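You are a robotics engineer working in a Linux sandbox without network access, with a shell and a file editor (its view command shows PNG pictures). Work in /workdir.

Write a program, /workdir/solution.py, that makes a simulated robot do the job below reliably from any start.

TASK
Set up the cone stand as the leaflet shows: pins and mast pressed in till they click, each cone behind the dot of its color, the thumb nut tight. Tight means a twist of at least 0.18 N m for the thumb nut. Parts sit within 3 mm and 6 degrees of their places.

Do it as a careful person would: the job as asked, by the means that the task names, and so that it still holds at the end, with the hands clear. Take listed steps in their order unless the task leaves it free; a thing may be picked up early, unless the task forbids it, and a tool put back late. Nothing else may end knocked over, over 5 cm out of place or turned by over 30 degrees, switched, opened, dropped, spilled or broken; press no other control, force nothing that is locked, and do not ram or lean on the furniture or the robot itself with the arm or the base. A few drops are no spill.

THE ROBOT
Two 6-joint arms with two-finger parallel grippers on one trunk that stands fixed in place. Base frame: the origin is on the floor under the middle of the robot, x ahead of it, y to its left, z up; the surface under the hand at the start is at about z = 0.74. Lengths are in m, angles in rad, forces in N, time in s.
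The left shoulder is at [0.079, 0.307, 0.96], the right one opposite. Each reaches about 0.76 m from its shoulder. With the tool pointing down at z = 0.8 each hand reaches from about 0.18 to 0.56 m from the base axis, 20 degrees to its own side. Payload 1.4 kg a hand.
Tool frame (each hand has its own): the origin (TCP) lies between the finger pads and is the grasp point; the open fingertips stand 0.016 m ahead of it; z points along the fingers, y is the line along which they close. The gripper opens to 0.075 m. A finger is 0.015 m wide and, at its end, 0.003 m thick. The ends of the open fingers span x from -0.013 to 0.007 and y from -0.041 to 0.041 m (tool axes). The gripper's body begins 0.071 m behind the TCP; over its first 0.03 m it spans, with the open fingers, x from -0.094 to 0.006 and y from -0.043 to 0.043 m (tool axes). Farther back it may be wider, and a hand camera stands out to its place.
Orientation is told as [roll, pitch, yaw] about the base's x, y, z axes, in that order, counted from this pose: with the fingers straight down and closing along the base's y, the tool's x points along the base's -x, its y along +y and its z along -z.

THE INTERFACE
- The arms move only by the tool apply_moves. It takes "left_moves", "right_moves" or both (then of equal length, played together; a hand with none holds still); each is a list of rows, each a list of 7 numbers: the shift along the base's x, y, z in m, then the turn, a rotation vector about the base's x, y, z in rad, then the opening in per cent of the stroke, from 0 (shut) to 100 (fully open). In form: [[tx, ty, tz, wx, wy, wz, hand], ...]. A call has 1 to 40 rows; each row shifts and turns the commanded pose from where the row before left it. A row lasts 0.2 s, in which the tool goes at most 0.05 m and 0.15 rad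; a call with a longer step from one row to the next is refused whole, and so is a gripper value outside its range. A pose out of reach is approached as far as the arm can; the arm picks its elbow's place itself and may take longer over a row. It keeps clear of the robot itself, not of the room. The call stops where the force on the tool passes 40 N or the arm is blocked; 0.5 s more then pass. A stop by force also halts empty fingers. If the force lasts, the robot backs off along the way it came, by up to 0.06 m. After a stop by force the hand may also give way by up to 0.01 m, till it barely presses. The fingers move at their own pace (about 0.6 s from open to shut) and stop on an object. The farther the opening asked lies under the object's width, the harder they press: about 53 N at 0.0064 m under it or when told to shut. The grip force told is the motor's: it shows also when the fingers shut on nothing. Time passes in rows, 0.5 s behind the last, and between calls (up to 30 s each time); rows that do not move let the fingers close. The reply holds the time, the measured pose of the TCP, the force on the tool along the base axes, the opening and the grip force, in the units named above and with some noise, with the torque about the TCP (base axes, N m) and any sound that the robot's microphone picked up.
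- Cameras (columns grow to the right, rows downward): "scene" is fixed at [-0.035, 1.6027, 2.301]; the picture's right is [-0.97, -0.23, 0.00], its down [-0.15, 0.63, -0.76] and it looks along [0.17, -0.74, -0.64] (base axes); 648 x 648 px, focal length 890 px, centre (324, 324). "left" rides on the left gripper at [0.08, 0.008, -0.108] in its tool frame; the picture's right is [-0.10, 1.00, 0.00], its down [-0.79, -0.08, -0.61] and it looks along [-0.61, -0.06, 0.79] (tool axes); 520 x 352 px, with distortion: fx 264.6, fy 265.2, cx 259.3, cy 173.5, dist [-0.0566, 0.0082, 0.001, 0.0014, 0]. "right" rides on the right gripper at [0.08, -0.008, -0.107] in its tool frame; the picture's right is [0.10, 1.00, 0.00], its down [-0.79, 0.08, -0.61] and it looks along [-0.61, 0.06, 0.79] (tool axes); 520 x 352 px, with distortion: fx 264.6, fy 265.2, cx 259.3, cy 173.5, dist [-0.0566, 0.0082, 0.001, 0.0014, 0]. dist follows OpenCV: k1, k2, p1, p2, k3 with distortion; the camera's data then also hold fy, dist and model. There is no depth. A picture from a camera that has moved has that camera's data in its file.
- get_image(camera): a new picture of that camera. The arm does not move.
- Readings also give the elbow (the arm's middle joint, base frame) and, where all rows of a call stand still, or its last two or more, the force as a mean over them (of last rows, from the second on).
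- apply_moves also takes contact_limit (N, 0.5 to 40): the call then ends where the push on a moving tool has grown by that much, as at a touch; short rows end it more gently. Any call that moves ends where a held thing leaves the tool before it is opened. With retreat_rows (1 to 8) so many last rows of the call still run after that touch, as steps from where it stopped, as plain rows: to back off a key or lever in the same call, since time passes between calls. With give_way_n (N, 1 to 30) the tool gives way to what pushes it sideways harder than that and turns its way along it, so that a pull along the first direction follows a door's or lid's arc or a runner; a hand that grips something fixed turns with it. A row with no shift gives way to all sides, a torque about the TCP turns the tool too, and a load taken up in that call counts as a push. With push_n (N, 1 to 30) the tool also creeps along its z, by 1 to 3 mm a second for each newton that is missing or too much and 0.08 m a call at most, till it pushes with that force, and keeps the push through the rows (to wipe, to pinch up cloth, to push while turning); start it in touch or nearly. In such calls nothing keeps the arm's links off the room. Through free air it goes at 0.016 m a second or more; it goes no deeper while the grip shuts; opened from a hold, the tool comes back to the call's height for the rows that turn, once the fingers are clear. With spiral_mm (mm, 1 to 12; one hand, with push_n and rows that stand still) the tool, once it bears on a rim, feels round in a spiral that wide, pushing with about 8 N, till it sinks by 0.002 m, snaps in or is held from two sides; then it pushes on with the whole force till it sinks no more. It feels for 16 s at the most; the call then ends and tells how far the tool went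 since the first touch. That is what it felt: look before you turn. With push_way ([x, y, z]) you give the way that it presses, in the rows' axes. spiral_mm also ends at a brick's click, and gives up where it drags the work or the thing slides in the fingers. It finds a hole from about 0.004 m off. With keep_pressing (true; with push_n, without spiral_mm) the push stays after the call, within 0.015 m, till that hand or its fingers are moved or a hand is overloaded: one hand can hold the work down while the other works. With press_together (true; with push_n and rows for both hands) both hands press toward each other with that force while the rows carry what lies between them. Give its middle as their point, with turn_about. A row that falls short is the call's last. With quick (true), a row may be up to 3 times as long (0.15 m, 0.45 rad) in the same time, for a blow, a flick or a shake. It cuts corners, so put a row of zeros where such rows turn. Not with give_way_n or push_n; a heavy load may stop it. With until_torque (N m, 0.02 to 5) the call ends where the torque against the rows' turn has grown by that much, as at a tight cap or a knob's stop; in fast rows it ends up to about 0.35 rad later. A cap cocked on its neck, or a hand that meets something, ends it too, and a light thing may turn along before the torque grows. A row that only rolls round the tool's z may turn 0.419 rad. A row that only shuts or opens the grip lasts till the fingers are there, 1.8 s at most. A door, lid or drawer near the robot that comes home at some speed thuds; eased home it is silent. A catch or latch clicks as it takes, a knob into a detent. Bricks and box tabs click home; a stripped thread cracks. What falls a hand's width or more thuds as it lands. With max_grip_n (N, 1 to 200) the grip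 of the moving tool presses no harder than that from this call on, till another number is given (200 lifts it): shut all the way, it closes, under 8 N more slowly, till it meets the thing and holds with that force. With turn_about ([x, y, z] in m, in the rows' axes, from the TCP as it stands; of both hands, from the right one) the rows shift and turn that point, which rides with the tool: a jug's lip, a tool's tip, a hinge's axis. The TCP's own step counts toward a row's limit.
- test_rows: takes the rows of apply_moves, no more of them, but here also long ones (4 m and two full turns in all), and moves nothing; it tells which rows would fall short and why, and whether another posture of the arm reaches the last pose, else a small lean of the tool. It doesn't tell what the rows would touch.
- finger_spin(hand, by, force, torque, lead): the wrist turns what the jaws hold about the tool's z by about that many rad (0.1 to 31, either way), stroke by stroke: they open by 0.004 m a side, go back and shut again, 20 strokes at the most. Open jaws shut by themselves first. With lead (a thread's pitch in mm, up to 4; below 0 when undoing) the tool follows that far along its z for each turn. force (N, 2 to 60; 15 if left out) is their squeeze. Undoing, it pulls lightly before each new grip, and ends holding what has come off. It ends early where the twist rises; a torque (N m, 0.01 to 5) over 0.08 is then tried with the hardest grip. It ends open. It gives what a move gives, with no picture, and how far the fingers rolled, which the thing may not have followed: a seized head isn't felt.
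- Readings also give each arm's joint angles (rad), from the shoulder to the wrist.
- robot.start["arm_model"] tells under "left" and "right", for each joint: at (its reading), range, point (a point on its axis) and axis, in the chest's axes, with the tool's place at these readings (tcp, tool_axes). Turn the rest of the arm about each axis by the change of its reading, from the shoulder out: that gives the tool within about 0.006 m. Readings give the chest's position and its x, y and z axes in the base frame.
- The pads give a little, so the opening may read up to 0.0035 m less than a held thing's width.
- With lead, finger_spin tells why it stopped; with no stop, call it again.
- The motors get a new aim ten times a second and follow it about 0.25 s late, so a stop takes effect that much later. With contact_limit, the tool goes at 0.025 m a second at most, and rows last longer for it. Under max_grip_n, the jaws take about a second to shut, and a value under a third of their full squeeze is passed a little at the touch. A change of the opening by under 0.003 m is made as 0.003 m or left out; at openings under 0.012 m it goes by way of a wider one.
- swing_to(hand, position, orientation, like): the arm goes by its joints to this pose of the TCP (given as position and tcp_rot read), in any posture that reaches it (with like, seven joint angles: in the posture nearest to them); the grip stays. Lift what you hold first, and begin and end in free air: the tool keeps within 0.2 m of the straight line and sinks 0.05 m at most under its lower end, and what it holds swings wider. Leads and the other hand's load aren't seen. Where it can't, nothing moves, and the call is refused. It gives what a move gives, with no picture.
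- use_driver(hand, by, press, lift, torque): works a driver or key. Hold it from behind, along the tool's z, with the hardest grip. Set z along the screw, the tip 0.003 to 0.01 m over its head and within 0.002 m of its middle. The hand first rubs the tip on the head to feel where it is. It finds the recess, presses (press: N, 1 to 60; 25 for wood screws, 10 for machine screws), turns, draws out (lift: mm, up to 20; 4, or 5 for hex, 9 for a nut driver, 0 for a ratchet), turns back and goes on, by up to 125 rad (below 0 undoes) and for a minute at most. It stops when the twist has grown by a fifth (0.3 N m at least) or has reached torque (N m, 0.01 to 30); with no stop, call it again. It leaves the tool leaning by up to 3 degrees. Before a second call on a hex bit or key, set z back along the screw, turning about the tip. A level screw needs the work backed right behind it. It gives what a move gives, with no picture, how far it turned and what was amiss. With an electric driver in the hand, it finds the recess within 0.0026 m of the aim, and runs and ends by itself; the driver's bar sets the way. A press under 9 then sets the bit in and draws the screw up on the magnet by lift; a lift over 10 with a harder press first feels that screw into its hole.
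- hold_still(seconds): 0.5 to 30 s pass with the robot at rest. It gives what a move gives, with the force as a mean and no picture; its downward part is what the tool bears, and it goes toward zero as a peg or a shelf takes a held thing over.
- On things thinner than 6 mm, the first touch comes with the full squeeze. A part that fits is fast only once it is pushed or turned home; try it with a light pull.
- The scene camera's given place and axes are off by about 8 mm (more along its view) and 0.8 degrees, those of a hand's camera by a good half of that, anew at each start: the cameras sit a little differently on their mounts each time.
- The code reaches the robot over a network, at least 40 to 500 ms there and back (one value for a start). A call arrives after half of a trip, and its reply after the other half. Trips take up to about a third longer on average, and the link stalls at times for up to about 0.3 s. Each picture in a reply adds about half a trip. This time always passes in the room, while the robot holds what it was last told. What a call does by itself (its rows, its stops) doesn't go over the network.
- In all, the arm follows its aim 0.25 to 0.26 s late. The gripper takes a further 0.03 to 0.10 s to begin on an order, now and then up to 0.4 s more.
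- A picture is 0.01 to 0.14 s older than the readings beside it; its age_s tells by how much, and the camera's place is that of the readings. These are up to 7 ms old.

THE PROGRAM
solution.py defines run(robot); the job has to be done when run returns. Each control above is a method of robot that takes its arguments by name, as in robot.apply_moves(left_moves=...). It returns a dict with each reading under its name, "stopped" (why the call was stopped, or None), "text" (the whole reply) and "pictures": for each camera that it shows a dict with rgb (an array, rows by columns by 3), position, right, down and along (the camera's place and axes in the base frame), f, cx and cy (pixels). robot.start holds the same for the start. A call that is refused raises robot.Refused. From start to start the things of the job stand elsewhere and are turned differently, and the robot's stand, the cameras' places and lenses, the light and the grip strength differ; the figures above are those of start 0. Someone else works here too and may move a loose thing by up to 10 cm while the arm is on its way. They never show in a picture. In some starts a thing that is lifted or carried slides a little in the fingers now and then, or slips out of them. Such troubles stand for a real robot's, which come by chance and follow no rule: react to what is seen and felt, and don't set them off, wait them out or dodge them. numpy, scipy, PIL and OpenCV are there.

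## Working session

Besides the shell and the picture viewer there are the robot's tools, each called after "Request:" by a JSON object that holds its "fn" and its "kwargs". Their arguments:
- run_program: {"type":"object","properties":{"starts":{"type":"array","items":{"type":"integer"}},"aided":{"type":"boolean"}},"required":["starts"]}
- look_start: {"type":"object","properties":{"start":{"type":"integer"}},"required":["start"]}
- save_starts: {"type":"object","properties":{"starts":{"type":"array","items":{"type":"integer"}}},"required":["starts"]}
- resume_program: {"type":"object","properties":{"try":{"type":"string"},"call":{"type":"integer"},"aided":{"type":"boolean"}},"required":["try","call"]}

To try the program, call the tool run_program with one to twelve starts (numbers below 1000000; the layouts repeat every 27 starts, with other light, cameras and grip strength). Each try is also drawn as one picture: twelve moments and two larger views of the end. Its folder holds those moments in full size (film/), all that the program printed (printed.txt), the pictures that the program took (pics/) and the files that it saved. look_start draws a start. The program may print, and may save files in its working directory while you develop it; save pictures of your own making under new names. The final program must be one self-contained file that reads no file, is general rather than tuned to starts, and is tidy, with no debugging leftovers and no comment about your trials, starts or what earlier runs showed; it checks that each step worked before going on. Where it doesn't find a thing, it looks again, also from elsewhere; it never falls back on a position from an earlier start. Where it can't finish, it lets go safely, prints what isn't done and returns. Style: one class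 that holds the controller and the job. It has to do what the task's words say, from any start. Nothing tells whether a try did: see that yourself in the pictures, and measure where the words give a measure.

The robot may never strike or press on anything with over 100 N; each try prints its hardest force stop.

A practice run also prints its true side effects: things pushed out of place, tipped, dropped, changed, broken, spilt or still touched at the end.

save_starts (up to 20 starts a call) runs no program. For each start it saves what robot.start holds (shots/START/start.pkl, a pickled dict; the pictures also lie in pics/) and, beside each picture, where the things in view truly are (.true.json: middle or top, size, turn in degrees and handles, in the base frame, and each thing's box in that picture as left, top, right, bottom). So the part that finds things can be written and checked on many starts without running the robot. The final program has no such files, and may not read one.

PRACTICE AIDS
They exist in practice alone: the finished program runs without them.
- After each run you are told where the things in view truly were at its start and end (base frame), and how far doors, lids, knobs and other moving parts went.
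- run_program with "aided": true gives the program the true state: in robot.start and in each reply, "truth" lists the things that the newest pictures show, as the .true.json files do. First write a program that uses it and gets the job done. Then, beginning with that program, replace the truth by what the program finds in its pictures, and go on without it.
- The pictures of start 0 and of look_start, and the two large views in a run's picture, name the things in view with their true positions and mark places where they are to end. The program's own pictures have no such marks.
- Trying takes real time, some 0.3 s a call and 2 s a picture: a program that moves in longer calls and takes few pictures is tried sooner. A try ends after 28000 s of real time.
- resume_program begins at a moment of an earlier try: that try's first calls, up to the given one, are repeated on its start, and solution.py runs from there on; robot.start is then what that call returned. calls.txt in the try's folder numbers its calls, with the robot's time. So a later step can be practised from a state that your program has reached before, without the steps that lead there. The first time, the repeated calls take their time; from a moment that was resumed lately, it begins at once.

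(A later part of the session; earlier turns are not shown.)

```bash
cd /workdir; cat src/f_plan.py
```

```text
    # ---- planning a grasp

    def grasp_pose(self, part, way):
        """The tool's pose for taking a part.

        A way gives the hand's azimuth in the part's frame, its lean, its roll, the share of the part's
        tilt that it follows, and how far past the part's middle it grips.
        """
        spec, stance = GRIPS[part.kind], part.frame @ part.stance
        tipped, tilt = np.cross(UP, stance[:3, 2]), tilt_of(stance)
        level = turn(-unit(tipped) * tilt * (1 - way.follow * (tilt > 5 * DEG)))
        frame = pose(carry(stance @ spin(way.azimuth), (way.past, 0, spec.height)), level @ stance[:3, :3])
        tool = frame @ spin(way.azimuth) @ about_x(way.roll) @ hand_pose((0, 0, 0), 0, way.lean) @ shift(z=-spec.ahead)
        tips = balls_at(tool, hand_balls(part.wide)[:FINGER_BALLS])
        up, low = frame[:3, 2], TABLE + 2 * MM
        if part.fallen:
            up, low = UP, min(self.ground(place_of(frame)), frame[2, 3] - FALLEN_SECTIONS[part.kind][1] * MM)
        return pose(up * max(0.0, low - (tips[:, 2] - tips[:, 3]).min())) @ tool

    def ease(self, hand, tools, opening, others, own, least=None):
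        """Up to 1: how much room the joints and the hand have at all of some poses; 0 if too little.

        Only the gripper's body has to keep clear of the blocks called own.
        """
        poses, least = [], least or self.least
        for tool in tools:
            poses.append(self.joints(hand, tool))
            if joint_room(poses[-1]) < 0.25 * least:
                return 0.0
        worst = 1.0
        for q in poses:
            balls = self.balls(hand, q, opening, False)
            worst = min(worst, joint_room(q) / 0.2, clearance(balls, others) / 0.015,
                        clearance(balls[FINGER_BALLS:], own) / 0.015)
            if balls[0, 0] < 0.33:    # the robot keeps off its own body by its readings
                worst = min(worst, clearance(balls_at(forward(hand.side, q)[0], hand_balls(opening)), TRUNK) / 0.015 - 0.33)
            if worst < least:
                return 0.0
        return worst * (1 - 0.04 * abs(poses[0][5]) - 0.1 * abs(poses[0][4] - math.pi / 2))

    def surroundings(self, part, place=None):
        """The blocks of other things, and those of a part and of what it sits in or goes into."""
        parent = part.parent if place is None else place.parent
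        spot = (part.frame if place is None else place_frame(place))[:2, 3]
        near = [p for p in self.parts if p is part or p.frame is not None and parent is not None and (
            p is self.base is parent or p.kind != 'rack' and norm(p.frame[:2, 3] - spot) < 0.01)]
        if place is None and parent is None and self.ground(carry(part.frame, UP * GRIPS[part.kind].height)) > RIM:
            near.append(self.base)
        own = [piece for p in near if p is not part or place is None for piece in blocks_of(p)]
        return np.array(self.blocks(near)), np.array([floor(TRAY - 0.004)] + self.rims + own)

    def taking(self, hand, part, way, others, own, least=None):
        """The ease of a grasp; it is less near a tray's rim, out of the camera's sight, or like one that failed."""
        spec, tool = GRIPS[part.kind], self.grasp_pose(part, way)
        tools = [tool, shift(z=spec.lift) @ tool, tool @ shift(z=-0.045), tool @ shift(z=-0.09)]
        raised = (tool[2, 3] - carry(part.frame, UP * spec.height)[2]) * part.fallen
        ease = 0.0 if raised > 0.011 else self.ease(hand, tools, part.wide, others, own, least) * (1 - 10 * raised)
        if ease == 0:
            return ease
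        if tool[2, 3] < RIM + 0.04:
            tips = np.vstack([balls_at(tool, hand_balls(width)[:FINGER_BALLS]) for width in (part.wide, spec.width)])
            ease *= np.clip(0.6 + clearance(tips, self.rims) / 0.01, 0.25, 1)
        for start, loss in ((tools[2], 0.8), (tools[3], 0.4)) if tool[0, 3] < 0.3 else ():
            if clearance(np.linspace([*place_of(start @ hand.mount), 0], [*place_of(tool), 0], 16), TRUNK) < 0.003:
                ease *= loss
        misses = [gap(failed, tool) for other, failed in self.failures if other is hand]
        return ease * 0.3 ** sum(norm(miss[:3]) < 0.02 and norm(miss[3:]) < 12 * DEG for miss in misses)

    def styles(self, part, fetching):
        """Each hand's name with each lean and offset that it may hold a part with."""
        grips = [(lean, 0) for lean in GRIPS[part.kind].leans] + FETCHING.get(part.kind, []) * fetching
        if part.fallen:
            grips = [(lean, 0) for lean in RIGHTING + LEVEL * fetching]
        return [(hand.name, *grip) for hand in self.hands for grip in grips]

    def takings(self, part, fetching=False):
        """For each style: the ease of the best way to take a part, and that way."""
        spec, blocks, tilt, found = GRIPS[part.kind], self.surroundings(part), tilt_of(part.frame @ part.stance), {}
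        fits = [(1, 0)] + [(0.5, 0), (0, 0)] * (tilt > 5 * DEG and not part.fallen)
        fits += [(1, roll) for roll in (-9, 9, -17, 17) + (-24, 24) * fetching if part.parent is None]
        for name, lean, past in self.styles(part, fetching):
            hand, best = self.hands[name == 'right'], (0.0, None)
            for follow, roll in fits:
                worth = 1 - (abs(roll) + (1 - follow) * tilt / DEG) / 30
                for azimuth in spec.azimuths if worth > best[0] else ():
                    way = Record(azimuth=azimuth * DEG, lean=lean * DEG, follow=follow, roll=roll * DEG, past=past * MM)
                    best = max(best, (worth * self.taking(hand, part, way, *blocks), way), key=lambda pair: pair[0])
            found[name, lean, past] = best
        return found

    def settings(self, hand, part, grip, place):
        """The ease of setting a part down at a place, for each turn about the place's z."""
        spec, blocks, eases = GRIPS[part.kind], self.surroundings(part, place), {}
        for angle in spec.turns:
            tool = place_frame(place) @ spin(angle * DEG) @ inverse(grip)
            tools = [tool, shift(z=place.entry + HOVER) @ tool, tool @ shift(z=-0.05)]
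            askew = abs(tool[2, 1]) > (0.15 if lies(place.seat) else 0.85)
            eases[angle] = 0.0 if askew else self.ease(hand, tools, spec.width + 0.014, *blocks)
        return eases

    @staticmethod
    def widest_stroke(eases):
        """The longest run of turns (degrees, lowest and highest) that are all easy."""
        runs = [list(run) for easy, run in itertools.groupby(range(-360, 360, 15), lambda a: eases[a % 360] > 0.35)
                if easy]
        longest = max(runs, key=len, default=[0])
        return longest[0], longest[-1]

    def leaving(self, part, place):
        """A function that tells, for a style, the ease of the best way to set a part down at a place."""
        return functools.lru_cache(None)(lambda name, *grip: max(
            self.settings(self.hands[name == 'right'], part, plain_grip(part, *grip), place).values()))

    def softness(self, hand, tool, point):
        """How far the command has to lead for each newton that a point is pressed down with."""
        q = self.joints_for(hand, tool)
        pressing = q + lead_for(hand.side, q, point, -UP)
        return norm(place_of(forward(hand.side, pressing)[0]) - place_of(forward(hand.side, q)[0]))

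    def firm_plan(self, part):
        """The grasp of a part in its place that presses it best, or turns it farthest at a stroke."""
        plans = []
        for (name, lean, _), (ease, way) in self.takings(part).items():
            hand = self.hands[name == 'right']
            if ease > 0 and part is self.nut:
                low, high = self.widest_stroke(self.settings(hand, part, plain_grip(part, lean), part.place))
                middle = Record(azimuth=(low + high) / 2 * DEG, lean=lean * DEG, follow=1, roll=0, past=0)
                way = middle if self.taking(hand, part, middle, *self.surroundings(part)) else way
                ease = min(ease, 0.5) * min(high - low, 165) / 165 * (1 - 0.012 * lean)
            elif ease > 0:
                ease = min(ease, 0.5) * MM / self.softness(hand, self.grasp_pose(part, way), place_of(part.frame))
            plans.append(Record(part=part, hand=hand, way=way, ease=ease))
        best = max(plans, key=lambda plan: plan.ease)
        if best.ease == 0:
            raise RuntimeError(f'there is no way to fasten the {part.kind}')
        return best

    def pair_up(self, part, place, takings, leaving):
        """The best plan that takes a part to a place; its ease is 0 if there is none."""
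        def ease(style):
            _, lean, past = style
            worth = max(0.4, 1 - 0.012 * abs(lean - GRIPS[part.kind].leans[0])) * (0.85 - 0.003 * abs(past) if past else 1)
            return takings[style][0] and min(takings[style][0], leaving(*style)) * worth

        style = max(takings, key=ease)
        return Record(part=part, place=place, hand=self.hands[style[0] == 'right'], way=takings[style][1], ease=ease(style))

    def next_plan(self, parts, places):
        """Shares places out among parts and chooses what to do first: far places before near ones."""
        takings = [self.takings(part) for part in parts]
        leavings = [self.leaving(parts[0], place) for place in places]
        table = [[self.pair_up(part, place, taking, leaving) for place, leaving in zip(places, leavings)]
                 for part, taking in zip(parts, takings)]
        choices = [[row[k] for row, k in zip(table, order)] for order in itertools.permutations(range(len(places)))]
        plans = max((plans for plans in choices if all(p.part.colour == p.place.colour for p in plans)),
                    key=lambda plans: sum(math.log(plan.ease + 0.01) for plan in plans))
        return max(plans, key=lambda plan: (
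            min(plan.ease, 0.4), round(norm(place_of(place_frame(plan.place)) - shoulder(plan.hand.side)), 2),
            plan.ease))

    def spare_places(self, part, keep_out=()):
        """Places on the ground where a part can be set down: standing, lying as it fell, or tipped to right itself."""
        seats = [] if part.kind in RACK_SEATS or part.overturned else self.free_seats(part, np.eye(4), keep_out)[:20]
        for yaw in (0, 90, 180, 270) if lies(part.frame) else ():
            seats += self.free_seats(part, spin(yaw * DEG) @ FALLEN.get(part.kind, TIPPED), keep_out)[:5]
        return [new_place(part.kind, None, seat) for seat in seats]

    def free_seats(self, part, posture, keep_out):
        """Poses on free, level ground for a part in a posture, the best first."""
        half = abs(carry(posture, HULLS[part.kind]))[:, :2].max(0) + 0.012 * part.overturned
        reach = np.int32(np.minimum(half + 0.008, 0.75 * half + 0.015) / CELL) * 2 + 1
        blocks, spots = np.array(self.clutter + self.part_blocks([part]) + list(keep_out)), []
        for ground, height in ((self.bare, TABLE), (self.tray, TRAY)):
            level = cv2.erode(np.uint8(ground), np.ones(reach, np.uint8))[::3, ::3] > 0
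            for x, y in CELLS[::3, ::3][level]:
                away = math.hypot(x - 0.06, abs(y) - 0.3)
                if 0.24 < away < 0.55:
                    room = clearance(balls_at(shift(x, y, height) @ posture, BALLS[part.kind]), blocks)
                    if room > 0.012:
                        spots.append((abs(away - 0.36) + 0.25 * abs(y) + 0.2 * norm(part.frame[:2, 3] - (x, y))
                                      - 4 * min(room, 0.045), x, y, height))
        chosen = []
        for _, *spot in sorted(spots):
            if all(math.dist(spot, other) > 0.045 for other in chosen):
                chosen.append(spot)
        return [shift(*spot) @ posture for spot in chosen]

    def spare_place(self, part):
        """Where a held part can be put down for now; as a last resort, just where it was taken."""
        places = self.rack_places(part) + self.spare_places(part) + [new_place(part.kind, None, part.origin @ part.grip)]
        for self.least, place in itertools.product((ROOMY, BARELY), places):
            if max(self.settings(part.hand, part, part.grip, place).values()) > 0:
                return place
        raise RuntimeError(f'there is no place to put the {part.kind} down')

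    def spare_plan(self, part, places, keep_out=()):
        """A plan that sets a part down on the ground, from where it can reach one of its places; or None."""
        takings = {style: taking for style, taking in self.takings(part, True).items() if taking[0] > 0}
        onward = [self.leaving(part, place) for place in places]
        origin, best = part.frame, None
        for place in self.spare_places(part, keep_out) if takings else ():
            plan = self.pair_up(part, place, takings, self.leaving(part, place))
            if plan.ease > (best.ease if best else 0) and places and not part.overturned:
                part.frame = place.seat
                again = self.takings(part)
                plan.ease = min(plan.ease, max(self.pair_up(part, None, again, leaving).ease for leaving in onward))
                part.frame = origin
            if best is None or plan.ease > best.ease:
                best = plan
            if best.ease > 0.55:
                break
        return best if best and best.ease > 0 else None

    def clearing_plan(self, part):
        """A plan that takes away what keeps the hands from a part, or None.  The mast waits in its socket."""
        near = [other for other in self.parts if other is not part and other.kind in ORDER[1:] and not other.place
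                and other.moves < 3 and norm(other.frame[:2, 3] - part.frame[:2, 3]) < 0.25]
        for other in sorted(near, key=lambda other: norm(other.frame[:2, 3] - part.frame[:2, 3])):
            frame, other.frame = other.frame, None
            helps = any(ease for ease, _ in self.takings(part, True).values())
            other.frame = frame
            if helps:
                plan = (self.next_plan([other], self.free_places('mast')) if other is self.mast
                        else self.spare_plan(other, [], [block(part.frame, 0, 0, 0.14, TABLE, TABLE + 0.1)]))
                if plan and plan.ease > 0:
                    return plan
        return None

    def best_move(self, parts, places):
        """The plan for the next of some parts, or for a move that makes it easier."""
        plan = self.next_plan(parts, places)
        if plan.ease < 0.35 and plan.part.moves < 2 or plan.ease == 0 and plan.part.moves < 9:
            spare = self.spare_plan(plan.part, [place for place in places if place.colour == plan.part.colour])
            if spare and spare.ease > 1.4 * plan.ease:
                return spare
        return plan if plan.ease > 0 else self.clearing_plan(plan.part) or plan
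```

```bash
cd /workdir; cat src/g_job.py
```

```text
    # ---- taking a part

    def grasp(self, plan):
        """Closes the fingers on a part, which they follow by sight on their way in; returns its grip."""
        part, hand, spec = plan.part, plan.hand, GRIPS[plan.part.kind]
        self.failures.append((hand, self.grasp_pose(part, plan.way)))
        self.park(self.other(hand))
        self.open_to(hand, part.wide)
        self.travel(hand, self.grasp_pose(part, plan.way) @ shift(z=-0.09))
        seen = False
        for back in (0.04, 0.0):
            seen |= self.sight(plan, 0.012)
            if not seen and back == 0:
                raise RuntimeError(f'the {part.kind} does not show ahead of the fingers')
            self.slide(hand, self.grasp_pose(part, plan.way) @ shift(z=-back))
        self.sight(plan, 0.005)
        for _ in range(2):
            goal = self.grasp_pose(part, plan.way)
            if norm(place_of(goal) - place_of(self.tool(hand))) > 2 * MM:
                self.follow(hand, [self.joints_for(hand, goal)] * 2)
        grip = inverse(self.tool(hand)) @ part.frame
        miss = carry(grip, UP * spec.height) - carry(inverse(goal) @ part.frame, UP * spec.height)
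        if abs(miss[1]) > (part.wide - spec.width) / 2 - MM or norm(miss) > 0.012:
            raise RuntimeError(f'the fingers did not get round the {part.kind}')
        self.shut(hand, spec.force)
        if not 0.65 * spec.width < hand.opening < spec.width + 0.007:
            raise RuntimeError(f'the fingers did not close on the {part.kind}')
        self.failures.pop()
        return grip

    def hold(self, plan):
        part, hand = plan.part, plan.hand
        grip = self.grasp(plan)
        part.grip = part.hold = between_pads(part, grip)
        part.holds = [part.hold, shift(y=-carry(grip, UP * GRIPS[part.kind].height)[1]) @ grip]
        part.hand, hand.load, part.doubt, part.origin = hand, part, None, self.tool(hand)

    def take(self, plan):
        """Lifts a part clear of where it stands, and measures how it lies in the fingers."""
        part, hand, lift = plan.part, plan.hand, GRIPS[plan.part.kind].lift
        if plan.ease == 0:
            self.forget(part)
            raise RuntimeError(f'there is no way to take the {part.kind}')
        self.hold(plan)
        part.moves += 1
        start, low, self.clicked = self.tool(hand), part.frame[2, 3], False
        if part.parent is self.rack and not self.draw_out(part, start, (SUNK[part.kind, 'rack'] - 5) * MM):
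            self.bear(hand, start, place_of(part.grip), [0 * UP] * 3)
            self.release(part)
            raise RuntimeError(f'the {part.kind} sticks in the rack')
        part.parent = None
        self.slide(hand, shift(z=lift) @ start, 0.007)
        self.measure(part)
        risen = part.frame[2, 3] - low
        if risen < lift - 7 * MM:
            self.slide(hand, shift(z=lift - risen) @ self.tool(hand), 0.007)

    def draw_out(self, part, start, rise):
        """Draws a part up in short steps, so that the rack stays down if it sticks; tells whether it came."""
        hand, stalls, point = part.hand, 0, place_of(part.grip)
        while stalls < 5:
            before = self.tool(hand)[2, 3] - start[2, 3]
            if before > rise:
                return True
            self.bear(hand, shift(z=before + 0.009) @ start, point, [0.3 * stalls * UP] * (5 if stalls else 2), 0.8 * stalls)
            stalls += self.tool(hand)[2, 3] - start[2, 3] < before + 0.003
            self.note('    draw', stalls, (place_of(self.tool(hand)) - place_of(start)) * 1000, turn_of(self.tool(hand) @ inverse(start)) / DEG)
        return False

    def sight(self, plan, reach):
        """Makes sure by a picture that the part has not moved and the grasp has room; tells whether the part shows."""
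        part, shot = plan.part, self.look(plan.hand)
        loose = part.parent in (None, self.rack)
        base = None if loose else self.see_base(shot)
        self.check_surroundings(shot)
        there = base is not None or self.relocate(part, shot, reach)
        if base is not None:
            part.frame = base @ inverse(self.base.frame) @ part.frame
        if there is False and (loose or reach > 0.01):
            if loose:
                self.forget(part)
            raise RuntimeError(f'the {part.kind} is not where it was')
        if self.taking(plan.hand, part, plan.way, *self.surroundings(part), BARELY) == 0:
            raise RuntimeError(f'there is no room to take the {part.kind} that way')
        return bool(there)

    # ---- setting a part down

    def deliver(self, part, place):
        """Carries a held part to its place, fits it there and lets go."""
        hand = part.hand
        self.park(self.other(hand))
        angle = self.best_turn(part, place)
        hovers = [self.seated(part, place, angle, place.entry + rise) for rise in (0.035, 0.022, HOVER)]
        self.travel(hand, next((tool for tool in hovers if joint_room(self.joints(hand, tool)) > 0.04), hovers[-1]))
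        self.insert(part, place, angle)
        self.finish(part, place, firm=False)

    def best_turn(self, part, place):
        """The angle at which a held part goes to its place with the most room and in the best view."""
        eases, turns = self.settings(part.hand, part, part.grip, place), []
        low, high = self.widest_stroke(eases) if part is self.nut else (0, 0)
        if high > low:
            return (low + high) / 2 * DEG
        for angle in sorted(eases, key=eases.get, reverse=True):
            if eases[angle] > 0.75 * max(eases.values()) and all(abs(wrap(angle - other, 360)) > 40 for other in turns):
                turns.append(angle)
        if len(turns) < 2 or not place.lookouts:
            return max(eases, key=eases.get) * DEG
        return DEG * max(turns[:3], key=lambda angle: eases[angle] + self.lookouts(
            part, place, self.seated(part, place, angle * DEG))[1])

    def refit(self, part):
        """Takes a firm hold of a part that is in its place but not yet home, and brings it home."""
        place = part.place
        if part.refits >= 4:
            raise RuntimeError(f'the {part.kind} does not go home')
        self.hold(self.firm_plan(part))
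        part.refits += 1
        if part is self.nut:    # should it need another hold, that is to be a different one
            self.failures.append((part.hand, self.tool(part.hand)))
        if not place.free:
            self.insert(part, place, min(np.multiply(GRIPS[part.kind].turns, DEG),
                                         key=lambda angle: abs(wrap(angle - self.angle(part, place)))))
        self.finish(part, place, firm=True)

    @staticmethod
    def seated(part, place, angle, height=0.0, peck=(0, 0, 0)):
        """The tool's pose with a held part turned by an angle, at a height above its seat."""
        return shift(*peck[:2], height) @ place_frame(place) @ spin(angle + peck[2]) @ inverse(part.grip)

    def height(self, part, place):
        """How far a held part is above its seat."""
        return (self.tool(part.hand) @ part.grip)[2, 3] - place_frame(place)[2, 3]

    def angle(self, part, place):
        """How far a held part is turned against its seat."""
        return heading(inverse(place_frame(place)) @ self.tool(part.hand) @ part.grip)

    def astray(self, part, place):
        """Whether a held part is too far to the side to be in its place."""
        return norm((self.tool(part.hand) @ part.grip)[:2, 3] - place_frame(place)[:2, 3]) > 2 * MM + 2 * place.slack

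    def insert(self, part, place, angle):
        """Lines a held part up with its place and lowers it, again and again till it is in."""
        part.place = part.parent = None
        lookouts, _ = self.lookouts(part, place, self.seated(part, place, angle))
        self.measure(part, place, lookouts)
        for attempt, peck in enumerate(PECKS):
            if attempt % 3 == 0 or self.astray(part, place):
                self.line_up(part, place, angle, peck, lookouts)
            elif self.height(part, place) > place.entry - 4 * MM:
                self.hover(part, place, angle, peck)
            self.work_down(part, place, self.seated(part, place, angle, 0.0, peck))
            if place.parent is None:
                return
            self.measure(part, place, lookouts)
            if self.clicked or self.height(part, place) < place.deep and not self.astray(part, place):
                part.place = None if place.parent is self.rack else place
                return
        raise RuntimeError(f'the {part.kind} does not go in')

    def misfit(self, part, place, angle, peck):
        """How far a held part is from hovering just above where it will touch; up to 1 is near enough."""
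        miss = gap(self.seated(part, place, angle, place.entry + 3 * MM, peck) @ part.grip, self.tool(part.hand) @ part.grip)
        return max(norm(miss[:2]) / place.slack, abs(miss[2]) / (3 * MM), norm(miss[3:]) / (1.5 * DEG))

    def hover(self, part, place, angle, peck):
        """Brings a held part, by the readings, to just above where it will touch."""
        hand, wanted = part.hand, self.seated(part, place, angle, place.entry + 3 * MM, peck)
        if norm(gap(wanted, self.tool(hand))[:2]) > 0.03 and self.height(part, place) > place.entry:
            self.travel(hand, shift(z=HOVER) @ wanted)
        for again in range(4):
            self.stroke(hand, wanted)
            self.note('    stroke', gap(wanted @ part.grip, self.tool(hand) @ part.grip) * ((1000,) * 3 + (57,) * 3), 'sag', hand.sag * 1000, 'lag', hand.lag * 1000)
            if self.misfit(part, place, angle, peck) < 1 + again / 4:
                return

    def line_up(self, part, place, angle, peck, lookouts):
        """Brings a held part, by sight, to just above where it will touch."""
        for attempt in range(4):
            self.hover(part, place, angle, peck)
            self.measure(part, place, lookouts, 2)
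            if self.misfit(part, place, angle, peck) < 1.8 + attempt / 3:
                return

    def work_down(self, part, place, goal):
        """Lowers a part as far as it goes, shaking or scrubbing it where it sticks."""
        stalls = 0
        for _ in range(20):
            before = self.height(part, place)
            inside = before < place.entry - 0.005
            aim = max(before - (0.025 if inside and place.slack > 0.8 * MM else 0.008), place.free - 3 * MM)
            if inside and stalls % 2:
                self.scrub(part, shift(z=aim) @ goal, 0.7 * (stalls - 1))
            else:
                self.press(part, shift(z=aim) @ goal, [1.5 * stalls] * (6 if stalls else 3), 0.8 * stalls)
            now = self.height(part, place)
            stalls = 0 if now < (before + aim) / 2 - MM else stalls + 1
            if now < place.free + 0.5 * MM or stalls > (1 if now > place.entry - 3 * MM else 3) or (
                    stalls and self.astray(part, place)):
                return

    def press(self, part, goal, forces, wiggle=0.0, quick=False):
        """Pushes a held part down, with one force a row."""
        return self.bear(part.hand, goal, place_of(part.grip), [-UP * force for force in forces], wiggle, quick)

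    def scrub(self, part, goal, force):
        """Presses a held part lightly down while the hand twists it to and fro and bears round its sides."""
        hand, frame, path, pushes = part.hand, goal @ part.grip, [], []
        for k in range(1, 17):
            side = 1.3 * math.sin(math.pi * k / 16) * np.array([math.cos(1.2 * k), math.sin(1.2 * k), 0])
            path.append(self.joints_for(hand, frame @ spin(4.5 * DEG * math.sin(math.pi * k / 4)) @ inverse(part.grip)))
            pushes.append(lead_for(hand.side, path[-1], place_of(frame), side - UP * force))
        self.follow(hand, path, pushes)

    def finish(self, part, place, firm):
        """Fastens a part that is in, lets go and checks it.  Only a firm hold is strained to its limit."""
        hand = part.hand
        if part.place is not None and part.kind == self.unfitted()[0].kind:
            part.done = not place.free or (self.screw_down if part is self.nut else self.press_home)(part, place, firm)
        self.release(part, place)
        self.confirm(part, hand)

    def press_home(self, part, place, firm):
        """Presses harder and harder, and tells whether the part has clicked home."""
        goal = self.seated(part, place, self.angle(part, place))
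        most = (0.26 if firm else 0.19) / self.softness(part.hand, goal, place_of(place_frame(place)))
        for peak in (15, 21, 27, 32, 37, 42):
            if peak > most or self.clicked:
                break
            if self.press(part, goal, peak * PULSE, quick=peak > 25) == OUT_OF_REACH:
                self.failures.append((part.hand, goal))
                break
        if firm and not self.clicked:
            self.measure(part, place, self.lookouts(part, place, goal)[0])
            return part.refits > 2 and abs(self.height(part, place)) < 1.5 * MM
        return self.clicked

    def screw_down(self, nut, place, firm):
        """Turns the nut clockwise, stroke by stroke, till it stands fast from the start of a stroke."""
        hand, spec, force, resisted = nut.hand, GRIPS['nut'], GRIPS['nut'].force, False
        low, high = np.multiply(self.widest_stroke(self.settings(hand, nut, nut.grip, place)), DEG)
        if high - low < (10 if firm else 85) * DEG:
            return False
        middle, marks = (low + high) / 2, np.linspace(high - 15 * DEG, low, math.ceil((high - low) / (40 * DEG) + 0.6))
        at = middle + wrap(self.angle(nut, place) - middle)
        height = nut.seat[2, 3] - place.seat[2, 3] if firm else place.free
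        nut.grip = pose(UP * spec.ahead, nut.grip[:3, :3]) @ shift(z=-spec.height)

        def astray():
            return norm(gap(self.seated(nut, place, at, max(height, NUT_CLEAR)), self.tool(hand))[:3])

        def swing(end, push=None):
            """Turns the hand about the stud, clear of the bar; returns the twist that it reads at the end."""
            nonlocal at
            if hand.adrift or astray() > 0.01:
                raise RuntimeError('the hand has strayed from the nut')
            tools = [self.seated(nut, place, angle, max(height, NUT_CLEAR))
                     for angle in np.linspace(at, end, int(abs(end - at) / 0.135) + 2)]
            path, stud = [self.joints_for(hand, tool) for tool in tools[1:] + tools[-1:]], place_of(place_frame(place))
            self.follow(hand, path, None if push is None else [lead_for(hand.side, q, stud, -UP * push) for q in path])
            lag = turn_of(self.tool(hand) @ inverse(tools[-1]))[2]
            self.note(f'    swing {at/DEG:.0f}->{end/DEG:.0f} h {height*1000:.1f} Tz {hand.torque[2]:.2f} lag {lag:.3f} open {hand.opening*1000:.1f} F {force:.0f}', (place_of(self.tool(hand)) - place_of(tools[-1])) * 1000)
            at = end
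            return (hand.torque[2] + lag * JOINT_STIFFNESS[5]) / 2

        def go_back():
            self.open_to(hand, spec.width + 0.013)
            for _ in range(3):
                swing(high)
                if astray() < 2.5 * MM:
                    break

        self.park(self.other(hand))
        self.lodge(nut, place, height)
        go_back()
        idle = {mark: swing(mark, 0.0) for mark in marks}
        for stroke in range(int(10 * 2 * math.pi / (high - low)) + 10):
            go_back()
            self.shut(hand, force)
            for mark in marks if height < 1.3 * PITCH or resisted or stroke == 0 else marks[-1:]:
                fall = PITCH * (at - mark) / (2 * math.pi)
                twist = swing(mark, 3.0 if height > place.free - PITCH else 0.0) - idle[mark]
                if twist > STIFF:
                    break
                height = max(0.0, height - fall)
                self.lodge(nut, place, height)
            if resisted and twist > TIGHT and mark == marks[0]:
                return True
            resisted = twist > STIFF
            if height < PITCH or resisted:    # the grip is made as hard as the twist needs, and no harder
                force = max(36, min(60, force * (1.2 if (resisted or height == 0) and twist < 1.2 * TIGHT else 1)))
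        return False

    def release(self, part, place=None):
        """Lets go of a part at a place, or where it sits, and backs off."""
        hand, place = part.hand, place or part.place or new_place(part.kind, part.parent, part.seat)
        rest = self.height(part, place) if part.parent is None else part.seat[2, 3] - place.seat[2, 3]
        self.open_to(hand, max(hand.opening, GRIPS[part.kind].width) + 0.014)
        part.hand = hand.load = None
        self.lodge(part, place, np.clip(rest, 0, place.free) * (not part.done))
        self.slide(hand, self.tool(hand) @ shift(z=-0.05))

    def confirm(self, part, hand):
        """Checks by sight that a part has stayed where it was put."""
        shots = [self.look(hand)]
        if part.place is None:
            tipped = part is self.bar and tilt_of(part.frame) > 30 * DEG
            if tipped or not self.relocate(part, shots[0], 0.008):
                self.forget(part)
            return
        shots.append(self.look(self.other(hand)))
        for shot in shots:
            self.see_base(shot)
        for shot in shots:
            self.mark_gripper(shot)
        fit = self.fit_against_stand(part, part.frame, spread(MM, MM, 3 * MM, 0.02, 0.02, 0.04), shots, outline_of(part))
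        self.note('confirm', part.kind, np.round(fit.shares, 2).tolist(), fit.step * ((1000,) * 3 + (57,) * 3))
        if max(fit.shares) < 0.35 and not self.relocate(part, shots[0], 0.008):
            self.forget(part)
            raise RuntimeError(f'the {part.kind} has not stayed in its place')
        unsure = fit.step[2] > 2.2 * MM or part is self.nut and max(fit.shares) < 0.5
        if part.done and part.kind not in RACK_SEATS and unsure and part.refits < 2 + (part is self.nut):
            part.done = False
            self.lodge(part, part.place, max(0.0, fit.step[2]))

    # ---- bringing the base within reach

    def base_goal(self):
        """Where the base can be pulled to, between the trays and on the table; None if it may stay."""
        start = self.base.frame
        rim = frame_lines(0 * UP, *BASE_HALF, (16, 8))[:, :3]
        trays = cv2.dilate(np.uint8(self.tray), square(7))
        near = self.depth - 0.7 * max(0.0, -0.06 - start[1, 3])    # the left arm has to reach its socket
        for pull in np.arange(start[0, 3] - near, 0.039, -0.005):
            for side in (0.0, 0.007, -0.007, 0.014, -0.014, 0.021, -0.021):
                goal = shift(-pull, side) @ start
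                swept = np.vstack([carry(shift(-pull * share, side * share) @ start, rim) for share in (0.4, 0.7, 1)])
                front = carry(goal, line((-0.048, -0.13, 0), (-0.048, 0.13, 0), 20)[:, :3])
                if not on_map(trays, swept).any() and on_map(self.bare, front).mean() > 0.8:
                    return goal
        return None

    def bring_base_near(self):
        """Pulls the base toward the robot if the arms could not reach over its mast."""
        while self.pulls < 4 and (goal := self.base_goal()) is not None:
            swept = [block(frame, *BASE_HALF, 0.0, TABLE, TABLE + 0.1)
                     for frame in (goal, shift(*(place_of(goal) + place_of(self.base.frame)) / 2) @ spin(heading(goal)))]
            loose = [part for part in self.parts if part.kind in ('holder', 'cone', 'bar', 'nut') and not part.place
                     and clearance(balls_at(part.frame, BALLS[part.kind]), swept) < 0.008]
            if loose:
                plan = self.spare_plan(loose[0], [], swept)
                if plan is None:
                    self.pulls += 4
                    return
                self.take(plan)
                self.deliver(plan.part, plan.place)
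                self.find_lost()
            else:
                self.pull_base(goal)

    def pull_base(self, goal):
        handles = [self.socket] * (not self.mast.place) + [part for part in self.parts if part.done and part.kind in ('pin', 'mast')]
        move, plans = goal @ inverse(self.base.frame), []
        for handle in handles:
            for (name, *_), (ease, way) in self.takings(handle).items():
                hand = self.hands[name == 'right']
                if ease > 0 and joint_room(self.joints(hand, move @ self.grasp_pose(handle, way))) > 0.05:
                    plans.append(Record(part=handle, hand=hand, way=way, ease=ease - 3 * abs(handle.seat[1, 3])))
        if not plans:
            self.pulls += 4
            return
        plan = max(plans, key=lambda plan: plan.ease)
        hand, before = plan.hand, self.base.frame
        self.grasp(plan)
        self.pulls += 1
        if norm(gap(before, self.base.frame)[:2]) < 0.01:
            start = self.tool(hand)
            self.drag(hand, move @ start)
            self.state[-3:-1] += (place_of(self.tool(hand)) - place_of(start))[:2]
            self.put(self.base, on_table(*self.state[-3:]))
        self.open_to(hand, plan.part.wide)
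        self.slide(hand, self.tool(hand) @ shift(z=-0.06))
        self.seek_base(hand)

    def drag(self, hand, goal):
        """Takes the tool to a pose level with it, by tugs as hard as what it holds needs."""
        force, way = 10.0, unit((place_of(goal) - place_of(self.tool(hand))) * (1, 1, 0))
        for _ in range(16):
            rest = (place_of(goal) - place_of(self.tool(hand))) @ way
            if rest < 0.008 or force > 30:
                return
            step = min(rest, 0.024)
            self.bear(hand, pose((step - rest) * way) @ goal, 0 * UP, np.outer(PULSE, force * way))
            moved = rest - (place_of(goal) - place_of(self.tool(hand))) @ way
            self.note(f'    drag {force:.0f} rest {rest*1000:.1f} moved {moved*1000:.1f}', gap(goal, self.tool(hand)) * ((1000,) * 3 + (57,) * 3), hand.force)
            force += max(0.0, 4 * (0.8 - moved / step))

    # ---- the job

    def all_places(self):
        places = [new_place('mast', self.base, pose(SOCKET - UP * 0.024), 24, 5, 15, 2, 0.6),
                  new_place('bar', self.mast, shift(z=0.162), 28, 0, 2.8, 2, 0.6),
                  new_place('nut', self.bar, shift(z=0.016), 12, 6.5, 9.2, 1, 0.6)]
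        for hole, colour in zip(HOLES, self.colours):
            places += [new_place('pin', self.base, pose(hole - UP * 0.012), 12, 4, 8, 1, 0.6),
                       new_place('holder', self.base, pose(hole), 70, 0, 3, 1, 1.0),
                       new_place('cone', self.base, pose(hole + UP * 0.0035), 66, 0, 3, 1, 1.5, colour)]
        return places

    def free_places(self, kind):
        return [place for place in self.places
                if place.kind == kind and all(part.place is not place for part in self.parts)]

    def unfitted(self):
        """The parts that are not yet home, in the leaflet's order."""
        return [part for kind in ORDER for part in self.parts if part.kind == kind and not part.done]

    def fit_next(self):
        """Fits one more part, or moves one to where it can be taken better."""
        self.find_lost()
        kind, self.least = self.unfitted()[0].kind, ROOMY
        parts, places = [part for part in self.unfitted() if part.kind == kind], self.free_places(kind)
        held = next((hand.load for hand in self.hands if hand.load), None)
        if held is None:
            self.bring_base_near()
            for part in parts:
                if part.place:
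                    self.refit(part)
                    return
            plan = self.best_move(parts, places)
            if plan.ease == 0:
                self.least = BARELY
                plan = self.best_move(parts, places)
            behind = carry(inverse(self.base.frame), plan.part.middle)[0] - BASE_HALF[0]
            if plan.ease == 0 and plan.part.fallen and 0 < behind < 0.04:    # the base is to make room
                self.depth, self.pulls = self.base.frame[0, 3] - 0.042, 2
            self.take(plan)
            held, places = plan.part, [plan.place]
        elif held is self.mast:
            places = self.free_places('mast')
        options = [(max(self.settings(held.hand, held, held.grip, place).values()), place) for place in places
                   if place.kind == held.kind and (place.parent is None or place.colour == held.colour)]
        ease, place = max(options, key=lambda option: option[0], default=(0, None))
        self.deliver(held, place if ease > 0 else self.spare_place(held))

    def check_hold(self, hand):
        """Raises if the hand's load has left the fingers."""
        part = hand.load
        if part is not None and hand.order == 0 and hand.opening < 0.6 * GRIPS[part.kind].width:
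            if part.place or part.parent:
                self.release(part)
            else:
                part.frame, part.hand, hand.load = self.tool(hand) @ part.grip, None, None
                self.forget(part)
            raise RuntimeError(f'the {part.kind} has left the fingers')

    def recover(self):
        """Frees both hands from whatever they touch, and looks for the base."""
        for hand in sorted(self.hands, key=lambda hand: hand.load is not None):
            self.stay(hand, 2)
            self.check_hold(hand)
            if hand.load and (hand.load.place or hand.load.parent):
                self.release(hand.load)
            tool, room_at = self.tool(hand), self.gauge(hand)
            if hand.load is not None:
                ways = [shift(z=rise) @ tool for rise in (0.08, 0.05, 0.03)]
            else:
                self.open_to(hand, max(hand.opening + 0.012, 0.02))
                ways = [tool @ shift(z=-back) for back in (0.06, 0.03)]
            ways = [way for way in ways if joint_room(q := self.joints(hand, way)) > 0.02 and room_at(q) > room_at(hand.q)]
            if ways and room_at(hand.q) < 0.02:
                self.slide(hand, ways[0], 0.007)
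            if hand.load is None:
                self.park(hand)
        self.seek_base(min(self.hands, key=lambda hand: hand.load is not None))

    def persist(self, step):
        """Does a step; if it fails, recovers and does it again."""
        for attempt in range(ATTEMPTS):
            try:
                if attempt:
                    self.recover()
                return step()
            except Exception as trouble:
                print(f'Trouble: {trouble}.')
        raise RuntimeError('a step keeps failing')

    def let_go(self):
        """Sets down what is held and takes both hands clear."""
        for hand in self.hands:
            if hand.load is not None:
                self.deliver(hand.load, self.spare_place(hand.load))
        for hand in self.hands:
            self.park(hand)

    def run(self):
        try:
            self.persist(self.survey)
            for _ in range(40):
                if self.unfitted():
                    self.persist(self.fit_next)
        except RuntimeError as trouble:
            print(f'Giving up: {trouble}.')
        try:
            self.persist(self.let_go)
        except RuntimeError:
            print('The hands could not be cleared.')
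        missing = [part.kind for part in self.unfitted()]
        print('Not fitted: ' + ', '.join(missing) if missing else 'The cone stand is set up.')


def run(robot):
    ConeStand(robot).run()
```

```bash
cd /workdir; cat t70.py; cat fin.py; cat ed.py; cat mk.sh; cat lg.sh
```

```text
from off import *
for cp in sys.argv[1:]:
    s=from_cp(cp)
    part=max((p for p in s.parts if p.kind=='holder' and not p.done),key=lambda p:p.frame[0,3]);print(cp,show(part.frame))
    FETCHING['holder']=[(l,p) for l in(41,46,50,54,58,62) for p in(0,-5,-9)]
    T=s.takings(part,True);lv=s.leaving(part,s.free_places('holder')[0])
    print(' '.join(f'{k[0][0]}{k[1]}/{k[2]}:{e:.2f}({lv(*k):.2f})' for k,(e,w) in T.items() if e>0))
import glob,re
t=''.join(open(f).read() for f in sorted(glob.glob('src/[a-z]_*.py')))
t=re.sub(r'    def note\(self, \*words\):\n        pass\n\n','',t)
t=re.sub(r'^ *self\.note\(.*\n','',t,flags=re.M)
assert 'note(' not in t
compile(t,'s','exec');open('solution.py','w').write(t);print(t.count('\n'),'lines, longest',max(map(len,t.split('\n'))))
import re
def sub(path, old, new):
    t=open(path).read(); assert t.count(old)==1, (t.count(old), old[:60]); open(path,'w').write(t.replace(old,new))
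def method(path, name, new):
    """replace a def (method or function) up to the next def/comment at the same indentation"""
    t=open(path).read(); m=re.search(r'^( *)(@staticmethod\n *)?def '+name+r'\(', t, re.M); ind=m.group(1)
    e=re.compile(r'\n\n+(?= {0,%d}\S)'%len(ind)).search(t, m.end()); end=e.start() if e else len(t.rstrip('\n'))
    if not new: end=e.end()
    open(path,'w').write(t[:m.start()]+new.strip('\n')+t[end:])
A,B,C,D,E_,F,G=['src/'+n+'.py' for n in 'a_geo b_vis c_parts d_ctl e_see f_plan g_job'.split()]
#!/bin/bash
cd /workdir; cat src/[a-z]_*.py "$@" > solution.py; python3 -m py_compile solution.py
lg () 
{ 
    awk -v a=$2 -v b=$3 '{n=substr($1,2)+0} n>=a&&n<=b' runs/$1/log.txt | grep -v -e stroke | cut -c1-${4:-190}
}
```

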